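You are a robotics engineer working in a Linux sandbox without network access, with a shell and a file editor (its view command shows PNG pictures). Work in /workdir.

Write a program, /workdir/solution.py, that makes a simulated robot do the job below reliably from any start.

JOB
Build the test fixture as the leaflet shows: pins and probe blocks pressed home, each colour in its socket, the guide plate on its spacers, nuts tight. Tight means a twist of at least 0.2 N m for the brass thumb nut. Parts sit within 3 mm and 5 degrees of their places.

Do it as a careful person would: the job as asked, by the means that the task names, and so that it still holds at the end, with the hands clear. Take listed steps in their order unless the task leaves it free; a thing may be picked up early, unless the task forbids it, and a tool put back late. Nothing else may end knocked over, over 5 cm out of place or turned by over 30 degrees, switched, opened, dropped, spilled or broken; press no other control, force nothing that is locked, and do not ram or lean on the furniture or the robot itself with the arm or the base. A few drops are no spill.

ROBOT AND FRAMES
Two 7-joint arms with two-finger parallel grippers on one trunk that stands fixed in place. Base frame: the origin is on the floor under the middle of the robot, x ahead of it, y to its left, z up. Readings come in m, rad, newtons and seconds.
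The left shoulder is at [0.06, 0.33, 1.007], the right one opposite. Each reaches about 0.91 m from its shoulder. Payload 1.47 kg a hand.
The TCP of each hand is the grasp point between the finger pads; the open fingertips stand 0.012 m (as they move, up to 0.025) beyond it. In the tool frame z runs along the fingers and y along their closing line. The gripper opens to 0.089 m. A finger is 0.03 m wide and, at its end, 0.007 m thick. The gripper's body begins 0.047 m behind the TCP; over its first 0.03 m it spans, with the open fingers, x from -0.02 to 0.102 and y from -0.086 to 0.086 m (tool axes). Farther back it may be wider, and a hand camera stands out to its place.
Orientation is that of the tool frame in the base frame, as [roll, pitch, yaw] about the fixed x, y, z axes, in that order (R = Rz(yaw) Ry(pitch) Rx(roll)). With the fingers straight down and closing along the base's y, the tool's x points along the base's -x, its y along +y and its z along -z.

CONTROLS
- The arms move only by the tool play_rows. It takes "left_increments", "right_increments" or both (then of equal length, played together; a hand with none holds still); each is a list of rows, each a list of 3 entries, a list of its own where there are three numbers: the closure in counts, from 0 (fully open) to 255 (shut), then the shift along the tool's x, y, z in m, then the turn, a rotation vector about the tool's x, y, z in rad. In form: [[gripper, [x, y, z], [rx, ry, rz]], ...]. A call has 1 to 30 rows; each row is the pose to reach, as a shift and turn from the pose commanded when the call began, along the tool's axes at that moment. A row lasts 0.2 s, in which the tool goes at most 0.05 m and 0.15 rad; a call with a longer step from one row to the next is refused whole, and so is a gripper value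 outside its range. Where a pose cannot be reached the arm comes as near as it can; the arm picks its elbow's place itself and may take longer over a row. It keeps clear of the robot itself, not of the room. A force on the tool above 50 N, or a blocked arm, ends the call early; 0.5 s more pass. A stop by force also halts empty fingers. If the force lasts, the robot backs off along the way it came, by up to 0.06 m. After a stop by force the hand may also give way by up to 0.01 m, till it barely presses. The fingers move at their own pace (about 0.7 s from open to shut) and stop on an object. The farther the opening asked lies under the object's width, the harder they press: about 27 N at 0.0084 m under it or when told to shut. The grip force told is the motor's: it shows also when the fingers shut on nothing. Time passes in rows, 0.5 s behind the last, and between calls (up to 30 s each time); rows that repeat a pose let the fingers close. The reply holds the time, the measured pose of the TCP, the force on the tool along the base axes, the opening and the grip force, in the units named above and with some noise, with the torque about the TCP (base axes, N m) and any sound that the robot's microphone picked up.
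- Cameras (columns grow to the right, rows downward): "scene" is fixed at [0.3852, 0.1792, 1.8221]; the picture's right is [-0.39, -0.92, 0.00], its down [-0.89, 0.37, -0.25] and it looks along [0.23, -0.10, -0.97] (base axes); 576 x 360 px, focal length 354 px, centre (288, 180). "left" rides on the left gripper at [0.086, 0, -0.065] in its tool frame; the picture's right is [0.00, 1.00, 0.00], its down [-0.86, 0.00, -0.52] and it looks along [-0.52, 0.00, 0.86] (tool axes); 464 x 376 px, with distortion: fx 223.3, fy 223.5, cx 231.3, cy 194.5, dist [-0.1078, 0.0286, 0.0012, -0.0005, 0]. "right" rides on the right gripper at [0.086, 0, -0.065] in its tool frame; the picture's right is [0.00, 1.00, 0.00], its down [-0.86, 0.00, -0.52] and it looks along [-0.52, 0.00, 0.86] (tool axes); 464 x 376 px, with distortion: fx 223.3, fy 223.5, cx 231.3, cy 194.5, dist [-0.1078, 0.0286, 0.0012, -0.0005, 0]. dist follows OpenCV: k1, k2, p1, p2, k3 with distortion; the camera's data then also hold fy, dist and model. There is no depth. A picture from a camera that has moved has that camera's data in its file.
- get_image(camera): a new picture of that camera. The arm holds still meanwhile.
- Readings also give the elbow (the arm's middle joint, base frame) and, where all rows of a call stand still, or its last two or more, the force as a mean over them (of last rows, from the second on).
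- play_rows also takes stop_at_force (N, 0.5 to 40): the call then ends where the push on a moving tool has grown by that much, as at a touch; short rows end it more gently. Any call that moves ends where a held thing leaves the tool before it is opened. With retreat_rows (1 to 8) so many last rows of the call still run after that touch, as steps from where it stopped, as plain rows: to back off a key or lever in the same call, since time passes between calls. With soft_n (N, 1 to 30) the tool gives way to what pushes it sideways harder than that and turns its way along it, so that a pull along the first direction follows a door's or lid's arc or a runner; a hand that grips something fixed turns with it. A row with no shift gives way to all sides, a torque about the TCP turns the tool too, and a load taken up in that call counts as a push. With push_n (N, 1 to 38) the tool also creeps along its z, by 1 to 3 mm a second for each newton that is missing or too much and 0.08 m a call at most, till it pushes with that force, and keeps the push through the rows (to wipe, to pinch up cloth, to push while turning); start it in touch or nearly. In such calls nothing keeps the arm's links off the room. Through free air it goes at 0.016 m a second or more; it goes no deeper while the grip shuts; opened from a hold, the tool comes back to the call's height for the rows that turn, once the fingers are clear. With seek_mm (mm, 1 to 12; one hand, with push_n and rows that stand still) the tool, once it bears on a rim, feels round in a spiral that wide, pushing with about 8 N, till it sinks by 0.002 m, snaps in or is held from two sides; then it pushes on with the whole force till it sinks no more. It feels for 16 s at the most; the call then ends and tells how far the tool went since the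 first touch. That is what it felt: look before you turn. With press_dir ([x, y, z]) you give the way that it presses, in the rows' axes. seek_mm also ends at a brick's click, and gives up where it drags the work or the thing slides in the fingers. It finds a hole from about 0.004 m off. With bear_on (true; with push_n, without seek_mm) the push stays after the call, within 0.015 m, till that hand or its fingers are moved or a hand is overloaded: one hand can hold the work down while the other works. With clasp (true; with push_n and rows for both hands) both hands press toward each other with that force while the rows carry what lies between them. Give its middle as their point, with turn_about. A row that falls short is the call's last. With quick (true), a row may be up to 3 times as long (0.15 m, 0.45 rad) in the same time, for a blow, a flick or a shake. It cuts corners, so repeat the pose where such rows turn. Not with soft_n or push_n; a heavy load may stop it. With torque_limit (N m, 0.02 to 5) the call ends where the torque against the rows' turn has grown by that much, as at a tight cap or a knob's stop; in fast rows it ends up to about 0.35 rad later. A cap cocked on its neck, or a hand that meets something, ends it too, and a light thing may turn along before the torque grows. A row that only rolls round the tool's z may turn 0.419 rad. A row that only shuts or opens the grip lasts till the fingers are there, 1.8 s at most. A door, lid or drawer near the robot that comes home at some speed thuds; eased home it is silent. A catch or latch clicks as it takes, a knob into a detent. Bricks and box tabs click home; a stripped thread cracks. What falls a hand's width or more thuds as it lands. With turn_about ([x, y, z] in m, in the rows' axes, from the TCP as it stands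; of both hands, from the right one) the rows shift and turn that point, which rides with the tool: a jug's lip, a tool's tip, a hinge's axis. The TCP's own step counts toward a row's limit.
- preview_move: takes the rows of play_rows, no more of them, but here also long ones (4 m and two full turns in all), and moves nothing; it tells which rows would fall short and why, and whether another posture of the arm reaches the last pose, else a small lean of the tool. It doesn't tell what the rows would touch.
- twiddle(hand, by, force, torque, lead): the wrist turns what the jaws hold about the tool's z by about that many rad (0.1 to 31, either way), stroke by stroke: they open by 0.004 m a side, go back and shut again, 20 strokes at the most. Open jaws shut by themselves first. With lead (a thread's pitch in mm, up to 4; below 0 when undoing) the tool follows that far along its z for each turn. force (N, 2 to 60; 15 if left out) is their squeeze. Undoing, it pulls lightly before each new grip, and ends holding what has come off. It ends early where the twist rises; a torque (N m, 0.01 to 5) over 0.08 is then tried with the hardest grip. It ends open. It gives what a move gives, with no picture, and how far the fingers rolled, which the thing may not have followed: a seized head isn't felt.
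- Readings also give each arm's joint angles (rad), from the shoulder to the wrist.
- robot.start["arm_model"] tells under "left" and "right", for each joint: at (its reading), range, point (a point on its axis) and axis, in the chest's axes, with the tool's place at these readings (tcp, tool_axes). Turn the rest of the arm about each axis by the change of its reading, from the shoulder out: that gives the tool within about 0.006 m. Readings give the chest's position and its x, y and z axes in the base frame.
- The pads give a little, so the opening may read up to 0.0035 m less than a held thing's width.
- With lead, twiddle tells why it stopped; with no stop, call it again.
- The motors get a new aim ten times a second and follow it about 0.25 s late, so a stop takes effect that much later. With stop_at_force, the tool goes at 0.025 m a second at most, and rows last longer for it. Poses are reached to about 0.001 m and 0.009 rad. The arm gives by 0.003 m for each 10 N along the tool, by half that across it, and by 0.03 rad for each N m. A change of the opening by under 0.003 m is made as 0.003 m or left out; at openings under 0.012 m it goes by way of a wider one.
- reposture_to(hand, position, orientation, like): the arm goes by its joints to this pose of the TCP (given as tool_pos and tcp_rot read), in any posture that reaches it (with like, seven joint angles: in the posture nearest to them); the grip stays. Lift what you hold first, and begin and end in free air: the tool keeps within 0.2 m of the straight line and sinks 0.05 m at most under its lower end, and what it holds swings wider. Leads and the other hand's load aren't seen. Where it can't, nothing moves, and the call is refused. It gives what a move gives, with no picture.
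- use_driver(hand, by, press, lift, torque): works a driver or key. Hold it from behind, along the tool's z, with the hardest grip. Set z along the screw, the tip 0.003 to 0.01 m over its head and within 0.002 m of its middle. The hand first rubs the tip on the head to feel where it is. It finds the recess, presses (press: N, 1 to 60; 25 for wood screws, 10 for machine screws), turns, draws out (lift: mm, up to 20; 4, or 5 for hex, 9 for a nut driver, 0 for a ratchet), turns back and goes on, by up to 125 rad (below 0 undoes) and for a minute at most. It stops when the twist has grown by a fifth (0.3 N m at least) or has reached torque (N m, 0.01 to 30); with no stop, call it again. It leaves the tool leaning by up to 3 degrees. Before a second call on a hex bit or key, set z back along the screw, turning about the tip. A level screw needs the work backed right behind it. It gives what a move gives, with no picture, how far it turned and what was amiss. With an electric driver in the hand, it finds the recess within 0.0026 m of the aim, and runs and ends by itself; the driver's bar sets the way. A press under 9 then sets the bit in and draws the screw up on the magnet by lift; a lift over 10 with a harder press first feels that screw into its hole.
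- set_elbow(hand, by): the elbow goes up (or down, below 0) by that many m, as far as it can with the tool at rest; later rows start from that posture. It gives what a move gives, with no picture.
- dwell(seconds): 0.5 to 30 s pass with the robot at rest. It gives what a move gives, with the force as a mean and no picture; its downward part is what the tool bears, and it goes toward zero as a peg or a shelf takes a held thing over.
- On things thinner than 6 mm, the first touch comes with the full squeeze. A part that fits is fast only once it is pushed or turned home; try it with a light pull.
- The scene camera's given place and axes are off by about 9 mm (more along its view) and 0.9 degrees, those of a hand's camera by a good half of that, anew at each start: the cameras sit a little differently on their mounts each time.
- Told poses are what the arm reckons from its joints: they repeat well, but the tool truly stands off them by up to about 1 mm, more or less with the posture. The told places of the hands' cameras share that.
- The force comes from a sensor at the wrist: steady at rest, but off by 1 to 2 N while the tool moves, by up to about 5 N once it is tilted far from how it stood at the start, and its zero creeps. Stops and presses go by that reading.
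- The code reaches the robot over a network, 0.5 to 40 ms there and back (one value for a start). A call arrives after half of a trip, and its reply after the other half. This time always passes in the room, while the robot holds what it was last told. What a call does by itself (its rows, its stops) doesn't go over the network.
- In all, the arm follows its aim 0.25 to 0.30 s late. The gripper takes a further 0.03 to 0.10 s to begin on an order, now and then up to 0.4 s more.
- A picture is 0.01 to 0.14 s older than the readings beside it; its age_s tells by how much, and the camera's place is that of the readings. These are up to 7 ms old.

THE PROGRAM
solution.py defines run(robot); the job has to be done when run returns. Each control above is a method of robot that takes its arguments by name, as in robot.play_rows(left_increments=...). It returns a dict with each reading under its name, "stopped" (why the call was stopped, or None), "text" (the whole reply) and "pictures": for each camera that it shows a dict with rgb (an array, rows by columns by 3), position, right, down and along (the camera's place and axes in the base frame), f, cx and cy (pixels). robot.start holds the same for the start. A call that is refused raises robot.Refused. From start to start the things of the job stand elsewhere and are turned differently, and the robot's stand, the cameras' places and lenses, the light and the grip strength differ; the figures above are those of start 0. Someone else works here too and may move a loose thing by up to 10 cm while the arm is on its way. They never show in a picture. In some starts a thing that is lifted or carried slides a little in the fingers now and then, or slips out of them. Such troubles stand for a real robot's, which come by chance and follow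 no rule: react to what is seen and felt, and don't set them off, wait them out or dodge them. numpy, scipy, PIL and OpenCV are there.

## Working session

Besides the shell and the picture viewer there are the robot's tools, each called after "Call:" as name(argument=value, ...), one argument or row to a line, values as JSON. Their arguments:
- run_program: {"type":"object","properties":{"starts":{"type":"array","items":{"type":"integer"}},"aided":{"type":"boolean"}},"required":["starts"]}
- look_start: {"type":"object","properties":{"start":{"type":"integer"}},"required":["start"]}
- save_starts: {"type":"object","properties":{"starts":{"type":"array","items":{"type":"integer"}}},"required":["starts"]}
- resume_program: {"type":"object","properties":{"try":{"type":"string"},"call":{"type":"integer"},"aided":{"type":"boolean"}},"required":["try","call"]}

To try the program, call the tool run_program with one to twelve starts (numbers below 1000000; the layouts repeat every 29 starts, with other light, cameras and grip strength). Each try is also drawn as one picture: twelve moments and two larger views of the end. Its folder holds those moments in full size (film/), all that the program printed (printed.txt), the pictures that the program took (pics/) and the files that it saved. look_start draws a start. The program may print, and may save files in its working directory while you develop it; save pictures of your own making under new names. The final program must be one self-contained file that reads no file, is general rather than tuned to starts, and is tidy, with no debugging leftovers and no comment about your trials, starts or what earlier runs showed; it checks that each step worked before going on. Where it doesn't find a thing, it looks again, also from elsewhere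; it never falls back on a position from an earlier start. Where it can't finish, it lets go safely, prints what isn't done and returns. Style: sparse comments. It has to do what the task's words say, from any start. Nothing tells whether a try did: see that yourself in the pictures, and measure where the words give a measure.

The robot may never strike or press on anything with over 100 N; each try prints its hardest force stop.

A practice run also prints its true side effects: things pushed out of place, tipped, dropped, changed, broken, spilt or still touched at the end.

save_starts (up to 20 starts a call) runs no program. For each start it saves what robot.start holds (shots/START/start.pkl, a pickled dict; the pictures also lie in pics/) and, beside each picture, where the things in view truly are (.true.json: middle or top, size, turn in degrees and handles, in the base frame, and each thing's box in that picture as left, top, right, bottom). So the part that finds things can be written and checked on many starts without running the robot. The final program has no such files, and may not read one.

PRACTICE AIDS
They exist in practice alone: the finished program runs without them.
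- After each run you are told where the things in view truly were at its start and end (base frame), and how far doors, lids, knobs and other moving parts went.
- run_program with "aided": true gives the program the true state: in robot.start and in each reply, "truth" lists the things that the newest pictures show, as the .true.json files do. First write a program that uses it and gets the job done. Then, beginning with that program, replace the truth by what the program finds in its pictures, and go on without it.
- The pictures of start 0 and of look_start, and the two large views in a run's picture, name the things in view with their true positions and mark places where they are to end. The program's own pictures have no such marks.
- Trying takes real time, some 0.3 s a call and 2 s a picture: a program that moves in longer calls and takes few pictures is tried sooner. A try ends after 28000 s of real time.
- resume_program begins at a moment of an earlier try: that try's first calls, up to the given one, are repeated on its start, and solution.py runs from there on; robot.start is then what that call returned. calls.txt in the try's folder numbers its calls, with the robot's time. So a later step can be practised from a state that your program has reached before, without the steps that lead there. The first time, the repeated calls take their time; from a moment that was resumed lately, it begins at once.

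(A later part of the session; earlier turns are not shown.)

```bash
cd /workdir && cat src/f_parts.py src/g_survey.py
```

```text
class Form:
    """A kind of part. Its z axis points up when it is fitted; `order` is its symmetry about that axis."""

    def __init__(self, prisms, enough, order=24, shiny=False, reversible=False, marks=(), step=1.5, handle=0):
        self.enough, self.square, self.reversible = enough, order < 24, reversible
        self.shape, self.sketch = Shape(prisms, step, marks), Shape(prisms, step + 1, marks, shiny)
        self.skin, self.hull = self.shape.skin(4 * MM), self.shape.skin(13 * MM)
        self.handle, self.half = self.shape.middle[handle], self.shape.half[handle]
        self.foot, self.head = -self.skin[:, 2].min(), self.skin[:, 2].max()
        self.emphasis = np.array([2 if shiny else 1, 1])
        self.turns = motion(0, np.arange(order)[:, None] * 2 * np.pi / order * UP)


BLOCK = Form([box(0, 0, 9, 9, -8, 8), box(0, 0, 6, 6, -16, -8)]
             + [rod(x, y, 0.9, 8, 23) for x, y in grid((-4.5, 4.5), (-4.5, 4.5))], 0.25, order=4)
PIN = Form([rod(0, 0, 7, -7, 7), rod(0, 0, 2.9, -16.2, -7), rod(0, 0, 2.1, 7, 28.2)], 0.15, shiny=True)
SPACER = Form([rod(0, 0, 8.7, -16, 16, 4.5)], 0.4, reversible=True)
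NUT = Form([rod(0, 0, 12.6, -8, 8, 4)], 0.38, reversible=True)
PLATE = Form([box(0, 0, 70, 105, 0, 6), rod(0, 92, 8.9, 6, 28), rod(0, -92, 8.9, 6, 28)], 0.4, order=2, step=4, handle=1,
             marks=[rod(x, y, radius, 6, 6) for places, radius in ((SOCKETS, 8.3), (STUDS, 4.8), (BUSHES, 3.5))
                    for x, y in places])
COLOURS = 'blue', 'red', 'yellow'
FORMS = {'pin': PIN, 'blue block': BLOCK, 'red block': BLOCK, 'yellow block': BLOCK, 'spacer': SPACER, 'nut': NUT,
         'plate': PLATE, 'unknown': NUT}


class Part:
    def __init__(self, name, pose, share=0.0, merit=0.0):
        self.name, self.pose, self.share, self.merit = name, pose, share, merit
        self.form = FORMS[name]
        self.shape = self.form.shape
        self.sure = self.fresh = self.fast = False

    @property
    def place(self):
        return self.pose[:3, 3]


def hues(colours):
    red, green, blue = np.moveaxis(colours / (colours.max(-1, keepdims=True) + 10), -1, 0)
    return {'red': red - np.maximum(green, blue), 'green': green - np.maximum(red, blue),
            'blue': blue - np.maximum(red, green), 'yellow': np.minimum(red, green) - blue}


def named(form, pose, views):
    """What a part of this form is called, going by its colour; None where the colour rules it out."""
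    inside = carry(pose, grid(*[(-0.55, 0, 0.55)] * 3) * form.half)
    colours = np.concatenate([sample(view.rgb, view.project(inside)) for view in views])
    tones = {name: np.median(tone) for name, tone in hues(colours).items()}
    colour = max(COLOURS, key=tones.get)
    if form is BLOCK:
        return colour + ' block' if tones[colour] > 0.25 else None
    if form is NUT:
        return 'nut' if tones['yellow'] > 0.15 else None
    return None if tones[colour] > 0.3 else 'pin' if form is PIN else 'spacer'


class Evidence:
    """The edges around a spot in a few views, with those of known bodies toned down."""

    def __init__(self, spot, masks, solids):
        self.spot, self.views, self.solids = spot, list(masks), solids
        self.narrow = [view.soft * (1 - np.float32(0.65) * mask) for view, mask in masks.items()]
        self.wide = [blur(field, 0.35 / np.linalg.norm(view.eye - spot)) for view, field in zip(self.views, self.narrow)]

    def support(self, form, poses, fields):
        """For poses close to the first: how many pixels of edge across and along the form are confirmed, and of how many."""
        found = length = 0.0
        for view, field in zip(self.views, fields):
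            lines = view.outline(form.sketch, poses[0], self.solids)
            kinds = np.eye(2)[np.int32(np.abs(lines[:, 0, 2] - lines[:, 1, 2]) > 1e-5)]
            middles, normals, lengths = view.trace(carry(poses, lines.reshape(-1, 3)).reshape(len(poses), -1, 2, 3))
            found, length = found + view.response(field, middles, normals) * lengths @ kinds, length + lengths @ kinds
        return found, length

    def merits(self, form, poses, fields):
        found, length = self.support(form, poses, fields)
        return (found - 0.08 * length) @ form.emphasis

    def rate(self, form, pose):
        """The share of edges confirmed, held down by the weaker of the two kinds, and a merit to compare forms by."""
        found, length = np.array(self.support(form, pose[None], self.narrow))[:, 0]
        share = (found.sum() / (length.sum() + 10) + ((found + 2) / (length + 10)).min()) / 2
        return share, found.sum() - 0.2 * length.sum()

    def guesses(self, form, terrain):
        """Resting poses near the spot, the most promising first."""
        yaws = np.arange(0, 180 if form.reversible else 360, 20)
        angles = [grid(yaws[:5 if form.square else 1], [0], [0]), grid(yaws, [65, 95] if form.square else [90], [0])]
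        places, found = self.spot + np.r_[[0 * UP], level_shifts(18, 3)], []
        for turn in Rotation.from_euler('ZYZ', np.concatenate(angles), degrees=True).as_rotvec():
            poses = terrain.rested(shifted(motion(0, turn), places), form.hull)
            merits = self.merits(form, poses, self.wide)
            found.append((merits.max(), poses[merits.argmax()]))
        return [pose for _, pose in sorted(found, key=lambda f: -f[0])]

    def refine(self, form, pose, spread, terrain=None, axes=np.eye(6)):
        """Tries poses at random around the best so far; with a terrain they rest on it."""
        def tried(trials):
            trials = trials @ axes
            if not form.square:
                trials[:, 3:] -= np.outer(trials[:, 3:] @ pose[:3, 2], pose[:3, 2])
            poses = nudged(pose, trials)
            return poses if terrain is None else shifted(terrain.rested(poses, form.skin), trials[:, :3] * UP)
        random, mean = np.random.default_rng(0), np.zeros(6)
        for fields in [self.wide] * 3 + [self.narrow] * 4:
            trials = mean + np.r_[[0 * mean], random.standard_normal((100, 6))] * spread
            best = trials[np.argsort(-self.merits(form, tried(trials), fields))[:10]]
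            mean, spread = best.mean(0), 0.8 * best.std(0) + 0.2 * spread
        return tried(mean[None])[0]

    def resting(self, form, guess, terrain):
        """The better of a level and a leaning pose near the guess."""
        leant = self.refine(form, guess, spread_of(2.5, 0.7, 13, 8), terrain)
        level = self.refine(form, levelled(form, leant), spread_of(1.5, 0.3, 0, 4), terrain)
        return level if self.rate(form, level)[1] > 0.9 * self.rate(form, leant)[1] else leant

    def identify(self, terrain, hints):
        """The part that explains these edges best, if any does well enough. Hints need not rest on the terrain."""
        parts = [self.part(hint.form, self.refine(hint.form, hint.pose, spread_of(1.5, 2.5, 6, 6))) for hint in hints]
        for form in (BLOCK, NUT, SPACER, PIN):
            if any(named(form, motion(self.spot + shift), self.views) for shift in level_shifts(18, 6)):
                guesses = [guess for guess in self.guesses(form, terrain)[:6] if named(form, guess, self.views)]
                parts += [self.part(form, self.resting(form, guess, terrain)) for guess in guesses[:3]]
        return max(filter(None, parts), key=lambda part: part.merit, default=None)

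    def part(self, form, pose):
        name, (share, merit) = named(form, pose, self.views), self.rate(form, pose)
        return Part(name, pose, share, merit) if name and share > form.enough else None


def levelled(form, pose):
    """The nearest pose in which the part stands or lies flat."""
    axis = pose[:3, 2]
    if abs(axis[2]) > 0.75:
        return frame(unit(pose[:3, 0] * [1, 1, 0]), UP * np.sign(axis[2]), pose[:3, 3])
    return frame(UP, unit(axis * [1, 1, 0]), pose[:3, 3])


def knottiness(view, mask):
    """How much the edges outside the mask look like small things rather than lines."""
    field = view.soft * (1 - mask)
    strength = np.linalg.norm(field, axis=-1)
    return blur(strength ** 2, 4) - np.linalg.norm(blur(field * strength[..., None], 4), axis=-1)


def detect(views, points, terrain, bodies, hints=()):
    """Parts at the hints and over the points that the bodies do not account for, and the spots that remain unclear."""
    masks = {view: view.accounted(bodies + [(view.fingers, view.carrier)]) for view in views}
    solids = [(Shape(shape.prisms[:1], 500), pose) for shape, pose in bodies if shape in (FIXTURE, PLATE.shape)]
    points = np.vstack([hint.place for hint in hints] + [points])
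    pixels = {view: view.project(points) for view in views}
    weights = {view: view.shows(points, solids, 8) * (0.25 / np.linalg.norm(points - view.eye, axis=1)) ** 4 for view in views}
    knots = {view: sample(knottiness(view, masks[view]), pixels[view]) for view in views}
    parts, untried = [], np.ones(len(points))
    while len(parts) < 70:
        signs = sum(weights[view] * knots[view] for view in views) / (sum(weights.values()) + 0.1)
        signs[:len(hints)] = 9
        index = (signs * untried).argmax()
        if signs[index] * untried[index] < 0.12:
            break
        spot = points[index]
        near = [view for view in sorted(views, key=lambda v: -weights[v][index])[:3] if weights[view][index]]
        evidence = Evidence(spot, {view: masks[view] for view in near}, solids)
        part = evidence.identify(terrain, hints[index:index + 1]) if near else None
        log(f'      spot {signs[index]:.2f}', ((spot - bodies[0][1][:3, 3]) * 1e3).round(), part and (part.name, round(part.share, 2)))
        untried[np.linalg.norm(points - spot, axis=1) < (8 if part else 18) * MM] = 0
        parts.append(part or Part('unknown', motion(spot)))
        for view in views:
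            if part and view.shows(part.place[None], border=-30)[0]:
                masks[view] |= view.accounted([(part.shape, part.pose)])
                knots[view] = sample(knottiness(view, masks[view]), pixels[view])
    return parts
def top_view(view, corner, cells):
    """The picture as it falls on a level grid; cells that it does not cover are black."""
    points = grid(np.arange(cells[0]) * CELL, np.arange(cells[1]) * CELL, [0.0]) + corner
    return (sample(view.rgb, view.project(points)) * view.shows(points)[:, None]).reshape(*cells, 3)


def find_deck(view):
    """Where a level rectangle of the deck's size and tint stands out most from its surroundings."""
    corner = np.array([0.2, -0.7, DECK_HEIGHT])
    tints = hues(top_view(view, corner, (230, 350)))['yellow'].clip(0, 0.3)
    offsets, best = level_shifts(160, CELL / MM), []
    for yaw in np.arange(-30, 31, 3) * DEG:
        beyond = (np.abs(carry(motion(0, -yaw * UP), offsets)) - FIXTURE.half[0]).max(1).reshape(81, 81)
        rim = (beyond > 0) & (beyond < 20 * MM)
        scores = cv2.filter2D(tints, -1, ((beyond <= 0) / (beyond <= 0).sum() - rim / rim.sum()).astype(np.float32))
        cell = np.unravel_index(scores.argmax(), scores.shape)
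        best.append((scores.max(), motion(corner + np.array([*cell, 0]) * CELL, yaw * UP)))
    score, pose = max(best, key=lambda b: b[0])
    return pose if score > 0.04 else None


def turned(pose, degrees):
    return [nudged(pose, np.r_[0, 0, 0, 0, 0, yaw * DEG]) for yaw in degrees]


def locate(shape, guess, view, search, turn=0, step=2.5):
    """Where the view shows a shape that is within so many mm and degrees of the guess."""
    shifts = level_shifts(search, step, np.linspace(-1, 1, 7) * min(search, 15))
    found = slide(shape, turned(guess, np.arange(-turn, turn + 1, 2)), view, shifts)
    return fit(shape, found, [view], (5, 4, 3, 2), spread_of(3, 5, 1, 2))


def calibrate(views, bodies, mount, spread):
    """The mount of the camera that took the views and the poses of the bodies in them, adjusted together."""
    values = np.zeros((1 + len(bodies)) * 6)
    spread = np.r_[spread_of(6, 8, 0.7, 0.7), np.tile(spread, len(bodies))]
    shapes, poses = zip(*bodies)

    def unpacked(trial):
        return mount @ motion(trial[:3], trial[3:6]), [nudged(pose, by) for pose, by in zip(poses, trial[6:].reshape(-1, 6))]
    for reach, slacks in ((3, (20, 5, 2)), (3, (1,)), (2, (0.7,)), (1, (0.5,)), (1, (0.5,))):
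        placed = list(zip(shapes, unpacked(values)[1]))
        seen = [(k, Sighting(view, *body, reach, placed)) for view in views for k, body in enumerate(placed)]
        weights = np.concatenate([s.weights for _, s in seen])

        def misfit(trial):
            camera, moved = unpacked(trial)
            return np.concatenate([s.misfit(moved[k], s.view.carrier @ camera) for k, s in seen]), weights
        for slack in slacks:
            values = adjust(misfit, values, spread, slack)
        for view in views:
            view.mount = unpacked(values)[0]
    return unpacked(values)


def align(view, pose, seen):
    """Moves the view's camera on its mount so that what it saw in one pose lies in the other."""
    view.mount = inverse(view.carrier) @ pose @ inverse(seen) @ view.pose


def green_patches(view, kit, height):
    """Poses of the large green patches in the view, y along their length, supposing they lie at this height."""
    corner = kit[:3, 3] + [-0.3, -0.6, height * MM]
    green = cv2.morphologyEx(np.uint8(hues(top_view(view, corner, (200, 300)))['green'] > 0.08), cv2.MORPH_CLOSE, np.ones((5, 5)))
    count, labels = cv2.connectedComponents(green)
    poses = []
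    for cells in sorted((np.argwhere(labels == k) for k in range(1, count)), key=len, reverse=True):
        if len(cells) > 120:
            middle, sides, turn = cv2.minAreaRect(cells.astype(np.int32))
            poses.append(motion(corner + np.r_[middle, 0] * CELL, (turn + 90 * (sides[0] > sides[1])) * DEG * UP))
    return poses


def find_plate(views, kit):
    for view in views:
        for patch in green_patches(view, kit, RAIL_TOP + 6):
            pose = locate(PLATE.shape, shifted(patch, -6 * MM * UP), view, 15, 4)
            pose = fit(PLATE.shape, pose, views, (4, 3, 2, 1), spread_of(2, 3, 1.5, 1))
            share, length = agreement(PLATE.shape, pose, views)
            log('   plate', ((pose - kit)[:3, 3] * 1e3).round(1), twist(pose).round(3), round(share, 2), round(length))
            if share > PLATE.enough and length > 400:
                return Part('plate', pose, share)
    return None


def read_leaflet(view, kit):
    """The pose of the leaflet's drawing from above, and the colour that it shows for each socket."""
    dots = np.c_[SOCKETS, np.zeros(9)][:, None] * PANEL_SCALE * MM + level_shifts(1.2, 1.2)
    for patch in green_patches(view, kit, TABLE + PANEL_HEIGHT):
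        guesses = turned(motion(patch[:3, 3], -LEAFLET_LEAN * Y), range(-48, 49, 6))
        pose = fit(PANEL, slide(PANEL, guesses, view, level_shifts(16, 2)), [view], (4, 2, 1), spread_of(5, 1, 0.3, 5))
        if view.shows(carry(pose, PANEL.corners[0])).all() and agreement(PANEL, pose, [view])[0] > 0.45:
            tones = hues(sample(view.rgb, view.project(carry(pose, dots))).mean(1))
            names = [max(tones, key=lambda name: tones[name][k]) for k in range(9)]
            if all(names.count(name) == 3 for name in COLOURS):
                return pose, names
    return None


def find_clutter(views, kit, leaflet):
    """Assumed heights of whatever large things hide the table from all views, and the cells that are clear."""
    corner = kit[:3, 3] + [*Terrain.CORNER, TABLE * MM]
    bare = np.zeros([round(side * MM / CELL) for side in Terrain.SIZE], np.uint8)
    for view in views:
        colours = top_view(view, corner, bare.shape)
        blue = blur((colours[..., 2] - colours[..., 0]) / (colours.max(-1) + 20), 0.8)
        bare |= blue > max(0.6 * np.percentile(blue, 98), 0.15)

    def cells_of(shape, pose):
        outline = np.round((carry(pose, shape.corners.reshape(-1, 3)) - corner)[:, 1::-1] / CELL).astype(np.int32)
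        return cv2.dilate(cv2.fillConvexPoly(0 * bare, cv2.convexHull(outline), 1), np.ones((5, 5)))
    bare |= cells_of(TRAY, kit)
    front = np.argmax(np.r_[0, np.maximum.accumulate(np.where(bare[:, 60:-60].mean(1) > 0.3, 0, np.arange(len(bare))))][:100])
    hidden = 1 - bare
    hidden[:front + 2] = 0
    hidden = cv2.morphologyEx(hidden, cv2.MORPH_OPEN, cv2.getStructuringElement(cv2.MORPH_ELLIPSE, (13, 13)))
    clear = 1 - cv2.dilate(hidden, np.ones((5, 5)))
    clear[:max(front - 2, 0)] = 0
    if leaflet is not None:
        hidden &= 1 - cv2.dilate(cells_of(LEAFLET, leaflet), np.ones((7, 7)))
    heights = np.minimum(1.5 * CELL * cv2.distanceTransform(hidden, cv2.DIST_L2, 3), 0.08)
    return cv2.resize(heights, Terrain.SIZE[::-1], interpolation=cv2.INTER_NEAREST), clear
```

```bash
cd /workdir && cat src/h_scene.py
```

```text
class Unfinished(Exception):
    pass


def apart(a, b):
    return np.linalg.norm((a - b)[..., :2], axis=-1)


class Scene:
    """What is known of the bench, and the looks that keep it up to date."""

    def __init__(self, robot):
        self.robot, self.arms = robot, [Arm(robot, 'left'), Arm(robot, 'right')]
        self.fixture = self.tray = motion([0.6, 0, DECK_HEIGHT])
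        self.leaflet = self.colours = self.clutter = self.clear = None
        self.loose, self.fitted = [], []

    def at(self, x, y, z):
        return self.fixture @ motion(np.array([x, y, z]) * MM)

    def bodies(self, without=()):
        large = [(FIXTURE, self.fixture), (TRAY, self.tray)] + [(LEAFLET, self.leaflet)] * (self.leaflet is not None)
        return large + [(part.shape, part.pose) for part in self.loose + self.fitted if part not in without]

    def terrain(self, without=()):
        return Terrain(self.tray, self.bodies(without), self.clutter)

    def park(self, arm):
        if not arm.parked:
            arm.travel(shifted(leaning(-UP, arm.side * 0.8), arm.shoulder + [0.17, arm.side * 0.17, 0.05]), self.terrain())
            arm.parked = True

    def use(self, arm):
        for other in self.arms:
            if other is not arm:
                self.park(other)

    def look_at(self, arms, target, span, **wishes):
        """Takes a picture of the target with the arm that is placed best, and returns that arm and its view."""
        terrain = self.terrain()
        options = [(*arm.vantage(target, span, terrain, **wishes), arm) for arm in arms]
        cost, pose, arm = min(options, key=lambda option: option[0] + 1.5 * option[2].parked)
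        if cost < HOPELESS:
            self.use(arm)
            arm.travel(pose, terrain, None if len(arm.load) else STROKE)
        return arm, arm.look()

    def look_twice(self, target, span):
        arm, first = self.look_at(self.arms, target, span, aside=0.35)
        return [first, self.look_at([arm], target, span, sight=target - first.eye, aside=0.7)[1]]

    def overview(self):
        for arm in sorted(self.arms, key=lambda a: -a.side * a.pose[1, 3]):
            self.park(arm)
        picture = self.robot.get_image(camera='scene')['pictures']['scene']
        return View(picture, camera_pose(picture), np.eye(4))

    def sweep(self, arm, spun=1):
        places = [(self.tray @ motion(np.array([x, arm.side * y, BOARD]) * MM))[:3, 3] for x, y, _ in SWEEP]
        return [self.look_at([arm], place, 0.26, spin=spun * row[2])[1] for place, row in zip(places, SWEEP)]

    def acquaint(self, arm):
        """Calibrates the arm's camera on the fixture and sweeps its half of the tray; None where they disagree."""
        told, views = arm.mount, []
        for span, aside, spin in ((0.26, 0, -1.7), (0.22, 0.6, -1.7), (0.22, 0.6, 0), (0.22, 0.6, 1.7)):
            search, turn = (20, 0) if views else (55, 6)
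            views.append(self.look_at([arm], self.fixture[:3, 3], span, aside=aside, spin=spin)[1])
            align(views[-1], self.fixture, locate(FIXTURE, self.fixture, views[-1], search, turn))
            arm.mount, (self.fixture,) = calibrate(views, [(FIXTURE, self.fixture)], told, spread_of(search - 5, 8, 0, 4))
            self.tray = self.fixture
        log('   acquaint', arm.name, self.fixture[:3, 3], [round(agreement(FIXTURE, self.fixture, [view])[0], 2) for view in views])
        if min(agreement(FIXTURE, self.fixture, [view])[0] for view in views) < 0.42:
            arm.mount = told
            return None
        views += self.sweep(arm)
        arm.mount, (self.fixture, self.tray) = calibrate(views, self.bodies()[:2], arm.mount, spread_of(3, 3, 0, 1))
        return views

    def find_kit(self, wide):
        """Finds the fixture and the tray, brings both arms into agreement on them and returns all views taken."""
        left, right = self.arms
        for attempt in range(5):
            view = self.look_at([self.arms[attempt % 2]], self.tray[:3, 3], 0.4)[1] if attempt > 1 else wide
            guess = find_deck(view)
            if guess is None:
                continue
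            self.fixture = self.tray = guess
            first = self.acquaint(left)
            kit = self.fixture, self.tray
            second = first and self.acquaint(right)
            if second:
                offset = (kit[0] - self.fixture)[:3, 3]
                right.correct(offset)
                for view in second:
                    view.carrier = shifted(view.carrier, offset)
                self.fixture, self.tray = kit
                return first + second
        raise Unfinished('the fixture was not found')

    def find_leaflet(self, views):
        def looks():
            yield from views[::-1]
            for y in (-80, -220, 60, -20, 200):
                yield self.look_at(self.arms, self.at(200, y, -20)[:3, 3], 0.33, sight=np.array([0.6, 0, -0.8]))[1]
        readings = []
        for reading in filter(None, (read_leaflet(view, self.tray) for view in looks())):
            self.leaflet, self.colours = reading
            if self.colours in readings:
                break
            readings.append(self.colours)
        if not readings:
            raise Unfinished('the leaflet could not be read')

    def survey(self):
        wide = self.overview()
        views = self.find_kit(wide)
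        align(wide, self.fixture, locate(FIXTURE, self.fixture, wide, 55, 4))
        calibrate([wide], self.bodies()[:2], wide.mount, spread_of(0, 0, 0, 0))
        self.find_leaflet(views)
        self.clutter, self.clear = find_clutter([wide] + views, self.tray, self.leaflet)
        self.loose = list(filter(None, [find_plate([wide] + views[4:10], self.tray)]))
        self.recognise(views, self.tray[:3, 3], 0.6)

    def recognise(self, views, spot, radius, close=False):
        """Renews what is known of the small loose parts around the spot."""
        small = [part for part in self.loose if part.form is not PLATE]
        near = [part for part in small if apart(part.place, spot) < radius + 10 * MM and (close or not part.sure)]
        ground = Terrain(self.tray, self.bodies(small))
        points = np.argwhere(self.clear) * CELL + ground.origin
        points = points[(apart(points, spot[:2]) < radius) & (points[:, 0] < self.tray[0, 3] + 0.28)]
        points = np.c_[points, ground.height(points, -20) + 10 * MM]
        points = points[ground.height(points, 8) < self.fixture[2, 3] + 0.065]
        found = detect(views, points, ground, self.bodies(near), [part for part in near if part.sure])
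        for part in found:
            part.sure = part.fresh = close and part.share > 0.21
        found = [part for part in found if part.sure or not close]
        for part in near:
            shown = apart(part.place, spot) < radius - 10 * MM and any(view.shows(part.place[None])[0] for view in views)
            if shown or any(apart(part.place, other.place) < 15 * MM for other in found):
                self.loose.remove(part)
        self.loose += found
        log('   seen', [(p.name, ((p.place - self.fixture[:3, 3]) * 1e3).round().tolist(), round(float(p.share), 2)) for p in found if p.share])

    def examine(self, part):
        if part.form is not PLATE:
            self.recognise(self.look_twice(part.place, 0.14), part.place, 45 * MM, close=True)
            return
        found = find_plate(self.look_twice(part.place, 0.27), self.tray)
        self.loose.remove(part)
        if found:
            found.sure = found.fresh = True
            self.loose.append(found)

    def search_around(self, spot):
        """Looks for a part that has fallen or been moved."""
        spot = np.r_[spot[:2], self.terrain().height(spot, -20)]
        self.recognise(self.look_twice(spot, 0.25), spot, 0.135)

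    def search_again(self, name, spun):
        views = [view for arm in sorted(self.arms, key=lambda a: a.parked) for view in self.sweep(arm, spun)]
        if name == 'plate':
            self.loose += filter(None, [find_plate(views, self.tray)])
            return
        for part in self.loose:
            part.sure = False
        self.recognise(views, self.tray[:3, 3], 0.6)

    def promise(self, part, name, goal):
        """How good a lead this is for a part of that name that is wanted at the goal."""
        outside = (np.abs(carry(inverse(self.tray), part.place)[0] - TRAY.middle[0]) - TRAY.half[0])[:2].max()
        likely = min(part.share / part.form.enough, 1.5) / 4 + 0.2 * part.sure - 3 * max(outside - 15 * MM, 0)
        return (part.name == name) * (1 + part.fresh - 0.6 * apart(part.place, goal)) + likely

    def find(self, name, goal):
        """A loose part of this name that has just been seen from close by."""
        for spun in (-1, 1, -2, None):
            for _ in range(14):
                leads = [part for part in self.loose if part.name == name or not part.sure and name != 'plate' != part.name]
                lead = max(leads, key=lambda part: self.promise(part, name, goal), default=None)
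                if lead is None or self.promise(lead, name, goal) < -0.15:
                    break
                if lead.fresh:
                    return lead
                self.examine(lead)
                if lead in self.loose:
                    self.loose.remove(lead)
            if spun:
                self.search_again(name, spun)
        raise Unfinished(f'no loose {name} was found')

    def confirm(self, part, view, spread=spread_of(1.5, 0.2, 1, 3)):
        """The part as the view shows it near its supposed pose, or None where it is not there."""
        bodies = self.bodies([part])
        if view.shows(carry(part.pose, part.form.hull), bodies).mean() < 0.25:
            return part
        evidence = Evidence(part.place, {view: 0}, bodies)
        pose = evidence.refine(part.form, part.pose, spread)
        share = evidence.rate(part.form, pose)[0]
        keep('confirm', view, part, bodies)
        log('   confirm', part.name, ((pose - part.pose)[:3, 3] * 1e3).round(1), (twist(pose @ inverse(part.pose)) / DEG).round(1), round(share, 2))
        return Part(part.name, pose, share) if share > part.form.enough else None

    def follow_fixture(self, arm, view, held):
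        """The fixture as this view shows it. Where it has been shifted, all that is on it goes along."""
        bodies = self.bodies() + held
        seen = fit(FIXTURE, self.fixture, [view], (6, 4, 2, 1), spread_of(2, 0.4, 0, 0.7), bodies)
        share, length = agreement(FIXTURE, seen, [view], bodies)
        log('   fixture', ((seen - self.fixture)[:3, 3] * 1e3).round(1), (twist(seen) / DEG).round(2), round(share, 2), round(length))
        if length < 800:
            return self.fixture
        if share < 0.3:
            view = self.look_at([arm], self.fixture[:3, 3], 0.28, aside=0.3)[1]
            seen = locate(FIXTURE, self.fixture, view, 110, 20, 5)
            if agreement(FIXTURE, seen, [view], self.bodies()[2:])[0] < 0.3:
                return self.fixture
        change = seen @ inverse(self.fixture)
        if apart(carry(change, carry(self.fixture, FIXTURE.corners[0])), carry(self.fixture, FIXTURE.corners[0])).max() > 3 * MM:
            for part in self.fitted + [part for part in self.loose if part.place[2] > self.fixture[2, 3]]:
                part.pose = change @ part.pose
            self.fixture = seen
        return seen
```

```bash
cd /workdir && cat src/i_plan.py
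```

```text
# For each form in its seat: its height over the deck and how far it sinks in (mm), the push (N), the tool's lean (degrees).
SEATS = {PIN: (23, 4, 4, 92), BLOCK: (16, 8, 20, 26), SPACER: (16, STUD_TOP, 5, 46), PLATE: (32, 20, 8, 16), NUT: (53, 7, 5, 46)}
# For the push fits: the opening that sets the fingertips on the shoulder, and its height over the deck when home (mm).
SHOULDERS = {PIN: (4.2, 25), BLOCK: (13, 24)}


def about(axis, degrees):
    return motion(0, np.multiply.outer(degrees, axis) * DEG)


def hold_at(width, pitch, across, deep):
    """The tool closing along y, pitched from straight down, with its tip so many mm past the origin."""
    return about(Y, pitch) @ frame(X, -UP) @ motion(np.multiply.outer(across * MM, X) + np.multiply.outer(deep * MM - fingertip(width), UP))


@cache
def holds_of(form, endwise):
    """Poses of the tool in the part's frame that grip it by its sides or its ends, their costs, and the width gripped."""
    if endwise:
        stations, width = motion((form.head - form.foot) / 2 * UP, np.pi / 2 * X)[None], form.head + form.foot
        contact, least, gain = level_shifts(1, 1)[:, [0, 2, 1]], 0.99, 1
    else:
        stations, width = form.turns @ motion(form.handle), 2 * form.half[1]
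        contact = grid(np.linspace(-0.95, 0.95, 12) if form is BLOCK else [0], [0], np.linspace(-0.95, 0.95, 20)) * form.half
        least, gain = 0.15 if form is BLOCK else 0.45, max(form.half[2] / (11 * MM), 1)
    pitch, across, deep = grid(np.r_[-180:180:10, -15, -5, 5, 15], np.arange(-12, 13, 4), np.r_[-5:8:1.5, 9, 12]).T
    holds, tip = hold_at(width, pitch, across, deep), fingertip(width)
    pads = carry(inverse(holds), contact)
    cover = gain * ((np.abs(pads[..., 0]) < 13.5 * MM) & (pads[..., 2] < tip - 1.4 * MM)).mean(1)
    costs = 4 * (1 - cover).clip(0) ** 2 + 0.5 * (across / 12) ** 2 + 0.1 * (5 - deep).clip(0) * (gain == 1)
    good = cover > least
    if form is PLATE:
        good &= carry(holds, grid((-15 * MM, 15 * MM), [0], [tip]))[..., 2].min(1) > 1.5 * MM - form.half[2]
        stations = np.concatenate([stations, stations @ about(UP, 180)])
    return (stations[:, None] @ holds[good]).reshape(-1, 4, 4), np.tile(costs[good], len(stations)), width


def crowding(terrain, tools, opening):
    """0 where the hand has ample room, growing as it has less, and HOPELESS where it has too little."""
    fingers, body = hand_skin(opening, 4)
    costs = np.zeros(len(tools))
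    for points, margin, least, ample, weight in ((fingers[::11], 2, 1.2, 2, 0), (body[::11], 6, 5, 6, 0), (body, 6, 5, 15, 1),
                                                 (fingers, 2, 1.2, 2.5, 0.3), (fingers[::2], 4, -99, 0, 0.6)):
        for some in np.array_split(np.flatnonzero(costs < HOPELESS), len(tools) // 400 + 1):
            gap = terrain.gap(tools[some], points, margin) / MM
            costs[some] += HOPELESS * (gap < least) + weight * ((ample - gap) / min(ample - least, 10)).clip(0, 1)
    return costs


def way_back(tools):
    """The direction between the pads that is nearest to upright."""
    return unit(UP - tools[..., :3, 1] * tools[..., 2:3, 1])


class Berth:
    """Poses in which a part can be put down, and what each costs until the part is home."""

    def __init__(self, poses, sink=0, force=0, lean=92, home=False):
        self.poses, self.costs = poses, np.zeros(len(poses))
        self.sink, self.force, self.lean, self.home = sink * MM, force, lean * DEG, home

    def efforts(self, arm, holds):
        """The costs of putting the part down with each hold in each pose, room aside."""
        tools = self.poses @ holds[:, None]
        lean = angle(tools[..., :3, 2], -UP)
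        costs = np.full(lean.shape, float(HOPELESS))
        costs[lean < self.lean] = arm.strain(tools[lean < self.lean])
        return costs + self.costs + self.home * (lean / self.lean) ** 2


class Plan:
    """The cheapest next move that brings a part nearer to its seat: onto it, upright onto the deck, or onto the tray.

    Without a seat, the part is only set aside on the tray.
    """

    def __init__(self, scene, part, seat, failures=0):
        self.scene, self.part, self.form, self.seat, self.terrain = scene, part, part.form, seat, scene.terrain([part])
        self.whim, self.mood = min(0.7 * failures, 4), np.random.default_rng(failures).normal(size=12) * np.tile([2, 2, 4, 60], 3)
        self.turns = np.concatenate([self.form.turns @ about(X, flip) for flip in (0, 180)[:1 + self.form.reversible]])
        height, *fitting = SEATS[self.form]
        self.berths = [Berth(scene.at(*seat, height) @ self.turns, *fitting, home=True) if seat else self.spots()]
        self.later = [(3, Plan.sites), (7, Plan.spots)] if seat and self.form is not PLATE else []
        self.cost = HOPELESS / 2
        self.arm = self.hold = self.width = self.opening = self.berth = self.target = self.rake = None
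        self.skew = np.eye(4)

    def sites(self):
        scene, form = self.scene, self.form
        if form is PIN:
            taken = np.array([other.place for other in scene.loose + scene.fitted if other is not self.part] + [0 * UP])
            sites = [scene.at(*bush, SEATS[PIN][0]) for bush in BUSHES]
            return Berth(np.reshape([site @ self.turns for site in sites if apart(site[:3, 3], taken).min() > 12 * MM], (-1, 4, 4)), *SEATS[PIN][1:])
        sites = [scene.at(*site, form.foot / MM) for site in SITES]
        turns = about(UP, np.arange(0, 360, 15)) if form is BLOCK else self.turns
        return Berth(np.reshape([site @ turns for site in sites if self.terrain.gap(site, form.hull, 6) > -MM], (-1, 4, 4)))

    def spots(self):
        now = shifted(self.part.pose, -self.part.place)
        rest = min(levelled(self.form, now) @ self.form.turns, key=lambda pose: distance(pose, now))
        if self.form is PIN and rest[2, 2] > 0.5:
            rest = frame(UP, X)
        spots = carry(self.scene.tray, grid(np.arange(-150, 115, 20), np.arange(-335, 340, 20), [BOARD]) * MM)
        spots = spots[(self.terrain.height(spots, 22) < spots[:, 2] + MM) & (apart(spots, self.part.place) > 40 * MM)]
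        costs = sum(self.terrain.height(spots, margin) > spots[:, 2] + above * MM for margin, above in ((30, 1), (45, 1), (60, 40)))
        costs = costs + 3 * apart(spots, self.scene.at(-100, 0, 0)[:3, 3])
        chosen = []
        for k in np.argsort(costs):
            if len(chosen) < 24 and (apart(spots[k], spots[chosen]) > 35 * MM).all():
                chosen.append(k)
        poses = shifted(about(UP, np.arange(0, 360, 20)) @ rest, spots[chosen, None]).reshape(-1, 4, 4)
        berth = Berth(self.terrain.rested(poses, self.form.skin), lean=55)
        berth.costs += np.repeat(costs[chosen], 18)
        return berth

    def onward(self, poses):
        """For each resting pose, the cost of the easiest move on to one of the berths known so far."""
        width = 2 * self.form.half[1]
        usual = hold_at(width, *np.array([(0, 0, 5), (10, 0, 4), (-10, 0, 4), (20, 4, 3), (-20, -4, 3), (-80, 4, 4), (-90, 12, 4)]).T)
        holds = (self.form.turns[:, None] @ usual).reshape(-1, 4, 4)
        tools = poses @ holds[:, None]
        level = (tools[..., 2, 2] < -0.93) & (np.abs(tools[..., 2, 1]) < 0.13)
        room, costs = crowding(self.terrain, tools[level], width + 12 * MM), []
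        used = level.any(1)
        for arm, berth in product(self.scene.arms, self.berths):
            taking = np.full(level.shape, float(HOPELESS))
            taking[level] = room + arm.strain(tools[level])
            putting = berth.efforts(arm, holds[used])
            putting[putting < 12] += self.room((berth.poses @ holds[used, None])[putting < 12], width)
            costs.append((taking[used] + putting.min(1)[:, None]).min(0))
        return 3 + np.min(costs, 0)

    def room(self, tools, width):
        """The crowding of the hand as it puts the part down and lets go."""
        return 0.7 * sum(crowding(self.terrain, tools, width + more * MM) for more in (0, 8))

    def each_berth(self, floor):
        """The berths that could still beat the best move so far; the dearer ones are worked out when needed."""
        yield from self.berths
        while self.later and self.later[0][0] + floor < self.cost:
            berth = self.later.pop(0)[1](self)
            if len(berth.poses):
                berth.costs += self.onward(berth.poses).clip(max=25)
                self.berths.append(berth)
                yield berth

    def consider(self, takings, holds, width, openings, failures=()):
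        """Pairs the holds, at their costs for each arm, with the poses of all berths and keeps the best pair."""
        for berth in self.each_berth(min(taking.min() for taking in takings.values())):
            count = len(berth.poses)
            doubt = sum(2.5 * (distance(berth.poses, failed) < 0.5) + 2 * (apart(berth.poses[:, :3, 3], failed[:3, 3]) < 10 * MM)
                        for failed in failures)
            for arm, taking in takings.items():
                usable = np.argsort(taking)[:min((taking + berth.costs.min() < self.cost).sum(), 120000 // count)]
                cameras = (self.part.pose @ holds[usable, None])[..., :3, 0], (berth.poses @ holds[usable, None])[..., :3, 0]
                totals = (taking[usable, None] + berth.efforts(arm, holds[usable]) + doubt + 0.15 * angle(*cameras)).ravel()

                def surcharge(some):
                    return self.room(berth.poses[some % count] @ holds[usable[some // count]], width)
                cost, best = cheapest(np.where(totals < self.cost, totals, HOPELESS), surcharge)
                if cost < self.cost:
                    self.cost, self.arm, self.berth, self.target = cost, arm, berth, berth.poses[best % count]
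                    self.hold, self.opening, self.width = holds[usable[best // count]], openings[usable[best // count]], width

    def pickings(self, endwise=False, skew=np.eye(4)):
        """What the holds that there is room for cost each arm, the holds, the width and the openings to come with.

        With a skew, the part is left to turn by that much as the fingers close on it.
        """
        holds, costs, width = holds_of(self.form, endwise)
        tools = self.part.pose @ skew @ holds
        costs = costs + 6 * tools[:, 2, 1] ** 2 + HOPELESS * ((tools[:, 2, 2] > -0.55) | (np.abs(tools[:, 2, 1]) > 0.6))
        costs[costs < HOPELESS] += crowding(self.terrain, tools[costs < HOPELESS], width) / 2
        holds, tools, costs = (each[costs < HOPELESS / 2] for each in (holds, tools, costs))
        terrain, spare = (self.terrain, [12, 6]) if distance(skew, np.eye(4)) < 0.1 else (self.scene.terrain(), [24, 15])
        openings = width + np.array(spare) * MM
        room = np.array([crowding(terrain, tools, opening) for opening in openings]) + [[0], [0.8]]
        askew = np.abs(tools[:, 2, 1]) > 0.1
        room[:, askew] += crowding(self.terrain, shifted(tools[askew], 15 * MM * way_back(tools[askew])), openings[1]) / 2
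        return self.takings(tools, costs + room.min(0)), holds, width, openings[room.argmin(0)]

    def takings(self, tools, costs):
        """What the poses cost each arm. After failures a whim is added, so that something else is tried."""
        costs = costs + self.whim * (1 + np.sin(tools[:, :3].reshape(-1, 12) @ self.mood))
        return {arm: costs + 0.7 * arm.parked + arm.strain(tools) for arm in self.scene.arms}

    def consider_rakes(self):
        """A sweep of the shut fingertips against the top of a part that is hemmed in, to push it into the open."""
        part, terrain, skin = self.part, self.terrain, carry(self.part.pose, self.form.skin)
        level = skin[:, 2].max() - 3 * MM
        crest = skin[skin[:, 2] > level]
        way, length = grid(np.arange(0, 360, 15) * DEG, np.array([14, 25, 38]) * MM).T
        ways, shifts = heading(way), heading(way) * length[:, None]
        gaps = np.array([terrain.gap(shifted(part.pose, share * shifts), self.form.skin, 1) for share in np.linspace(0, 1, 7)])
        ends = terrain.rested(shifted(part.pose, shifts), self.form.skin)
        afar = np.min([apart(ends[:, :3, 3], arm.shoulder + 0.7 * X) for arm in self.scene.arms], 0)
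        gains = np.minimum(self.onward(ends) + 40 * length, 20 + 80 * (afar - afar.min())) + 1500 * (gaps[0] - gaps.min(0) - MM).clip(0)
        gains += sum(terrain.height(ends[:, :3, 3], margin) > level - 6 * MM for margin in (15, 22))
        yaw, pitch = grid(np.arange(0, 360, 15), np.arange(-45, 46, 15)).T
        tools = about(UP, yaw) @ hold_at(0, pitch, 0 * yaw, 0 * yaw)
        tips = carry(tools, grid((-15 * MM, 15 * MM), (-6.6 * MM, 6.6 * MM), [fingertip(0)]))
        lowest = tips[..., 2:] < tips[..., 2:].min(1, keepdims=True) + MM
        middles = (tips * lowest).sum(1) / lowest.sum(1)
        back = ((tips - middles[:, None]) * lowest @ ways.T).max(1) - ((crest - crest.mean(0)) @ ways.T).min(0) + 5 * MM
        places = np.r_[crest.mean(0)[:2], level] - middles[:, None] - back[..., None] * ways
        starts = shifted(tools[:, None], places).reshape(-1, 4, 4)
        sweeps, whole_scene = np.tile(shifts + 5 * MM * ways, (len(tools), 1)), self.scene.terrain()

        def surcharge(some):
            room = [crowding(terrain, shifted(starts[some], share * sweeps[some]), 0) for share in (0.35, 0.7, 1)]
            return np.max(room, 0) + crowding(whole_scene, starts[some], 0)
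        for arm, taking in self.takings(starts, (10 + gains + np.abs(pitch[:, None]) / 30).ravel()).items():
            taking += arm.strain(shifted(starts, sweeps))
            cost, best = cheapest(np.where(taking < self.cost, taking, HOPELESS), surcharge)
            if cost < self.cost:
                self.cost, self.arm, self.opening, self.rake = cost, arm, 0.0, sweeps[best]
                self.hold, self.skew = inverse(part.pose) @ starts[best], np.eye(4)

    def choose(self):
        ways = [(0, False, 0), (4, False, 15), (4, False, -15), (6, False, 30), (6, False, -30), (9 if self.form is BLOCK else 5, True, 0)]
        for extra, endwise, turn in ways[:1 if self.form is PLATE else 6]:
            skew, best = about(self.part.pose[2, :3], turn), self.cost
            if extra + 3 < self.cost and self.terrain.gap(self.part.pose @ skew, self.form.skin, 0) > -3 * MM - (turn == 0):
                takings, *rest = self.pickings(endwise, skew)
                if len(rest[0]):
                    self.consider({arm: taking + extra for arm, taking in takings.items()}, *rest)
                self.skew = skew if self.cost < best else self.skew
        if self.cost > 20 and self.form is not PLATE:
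            list(self.each_berth(0))
            self.consider_rakes()
        return self
```

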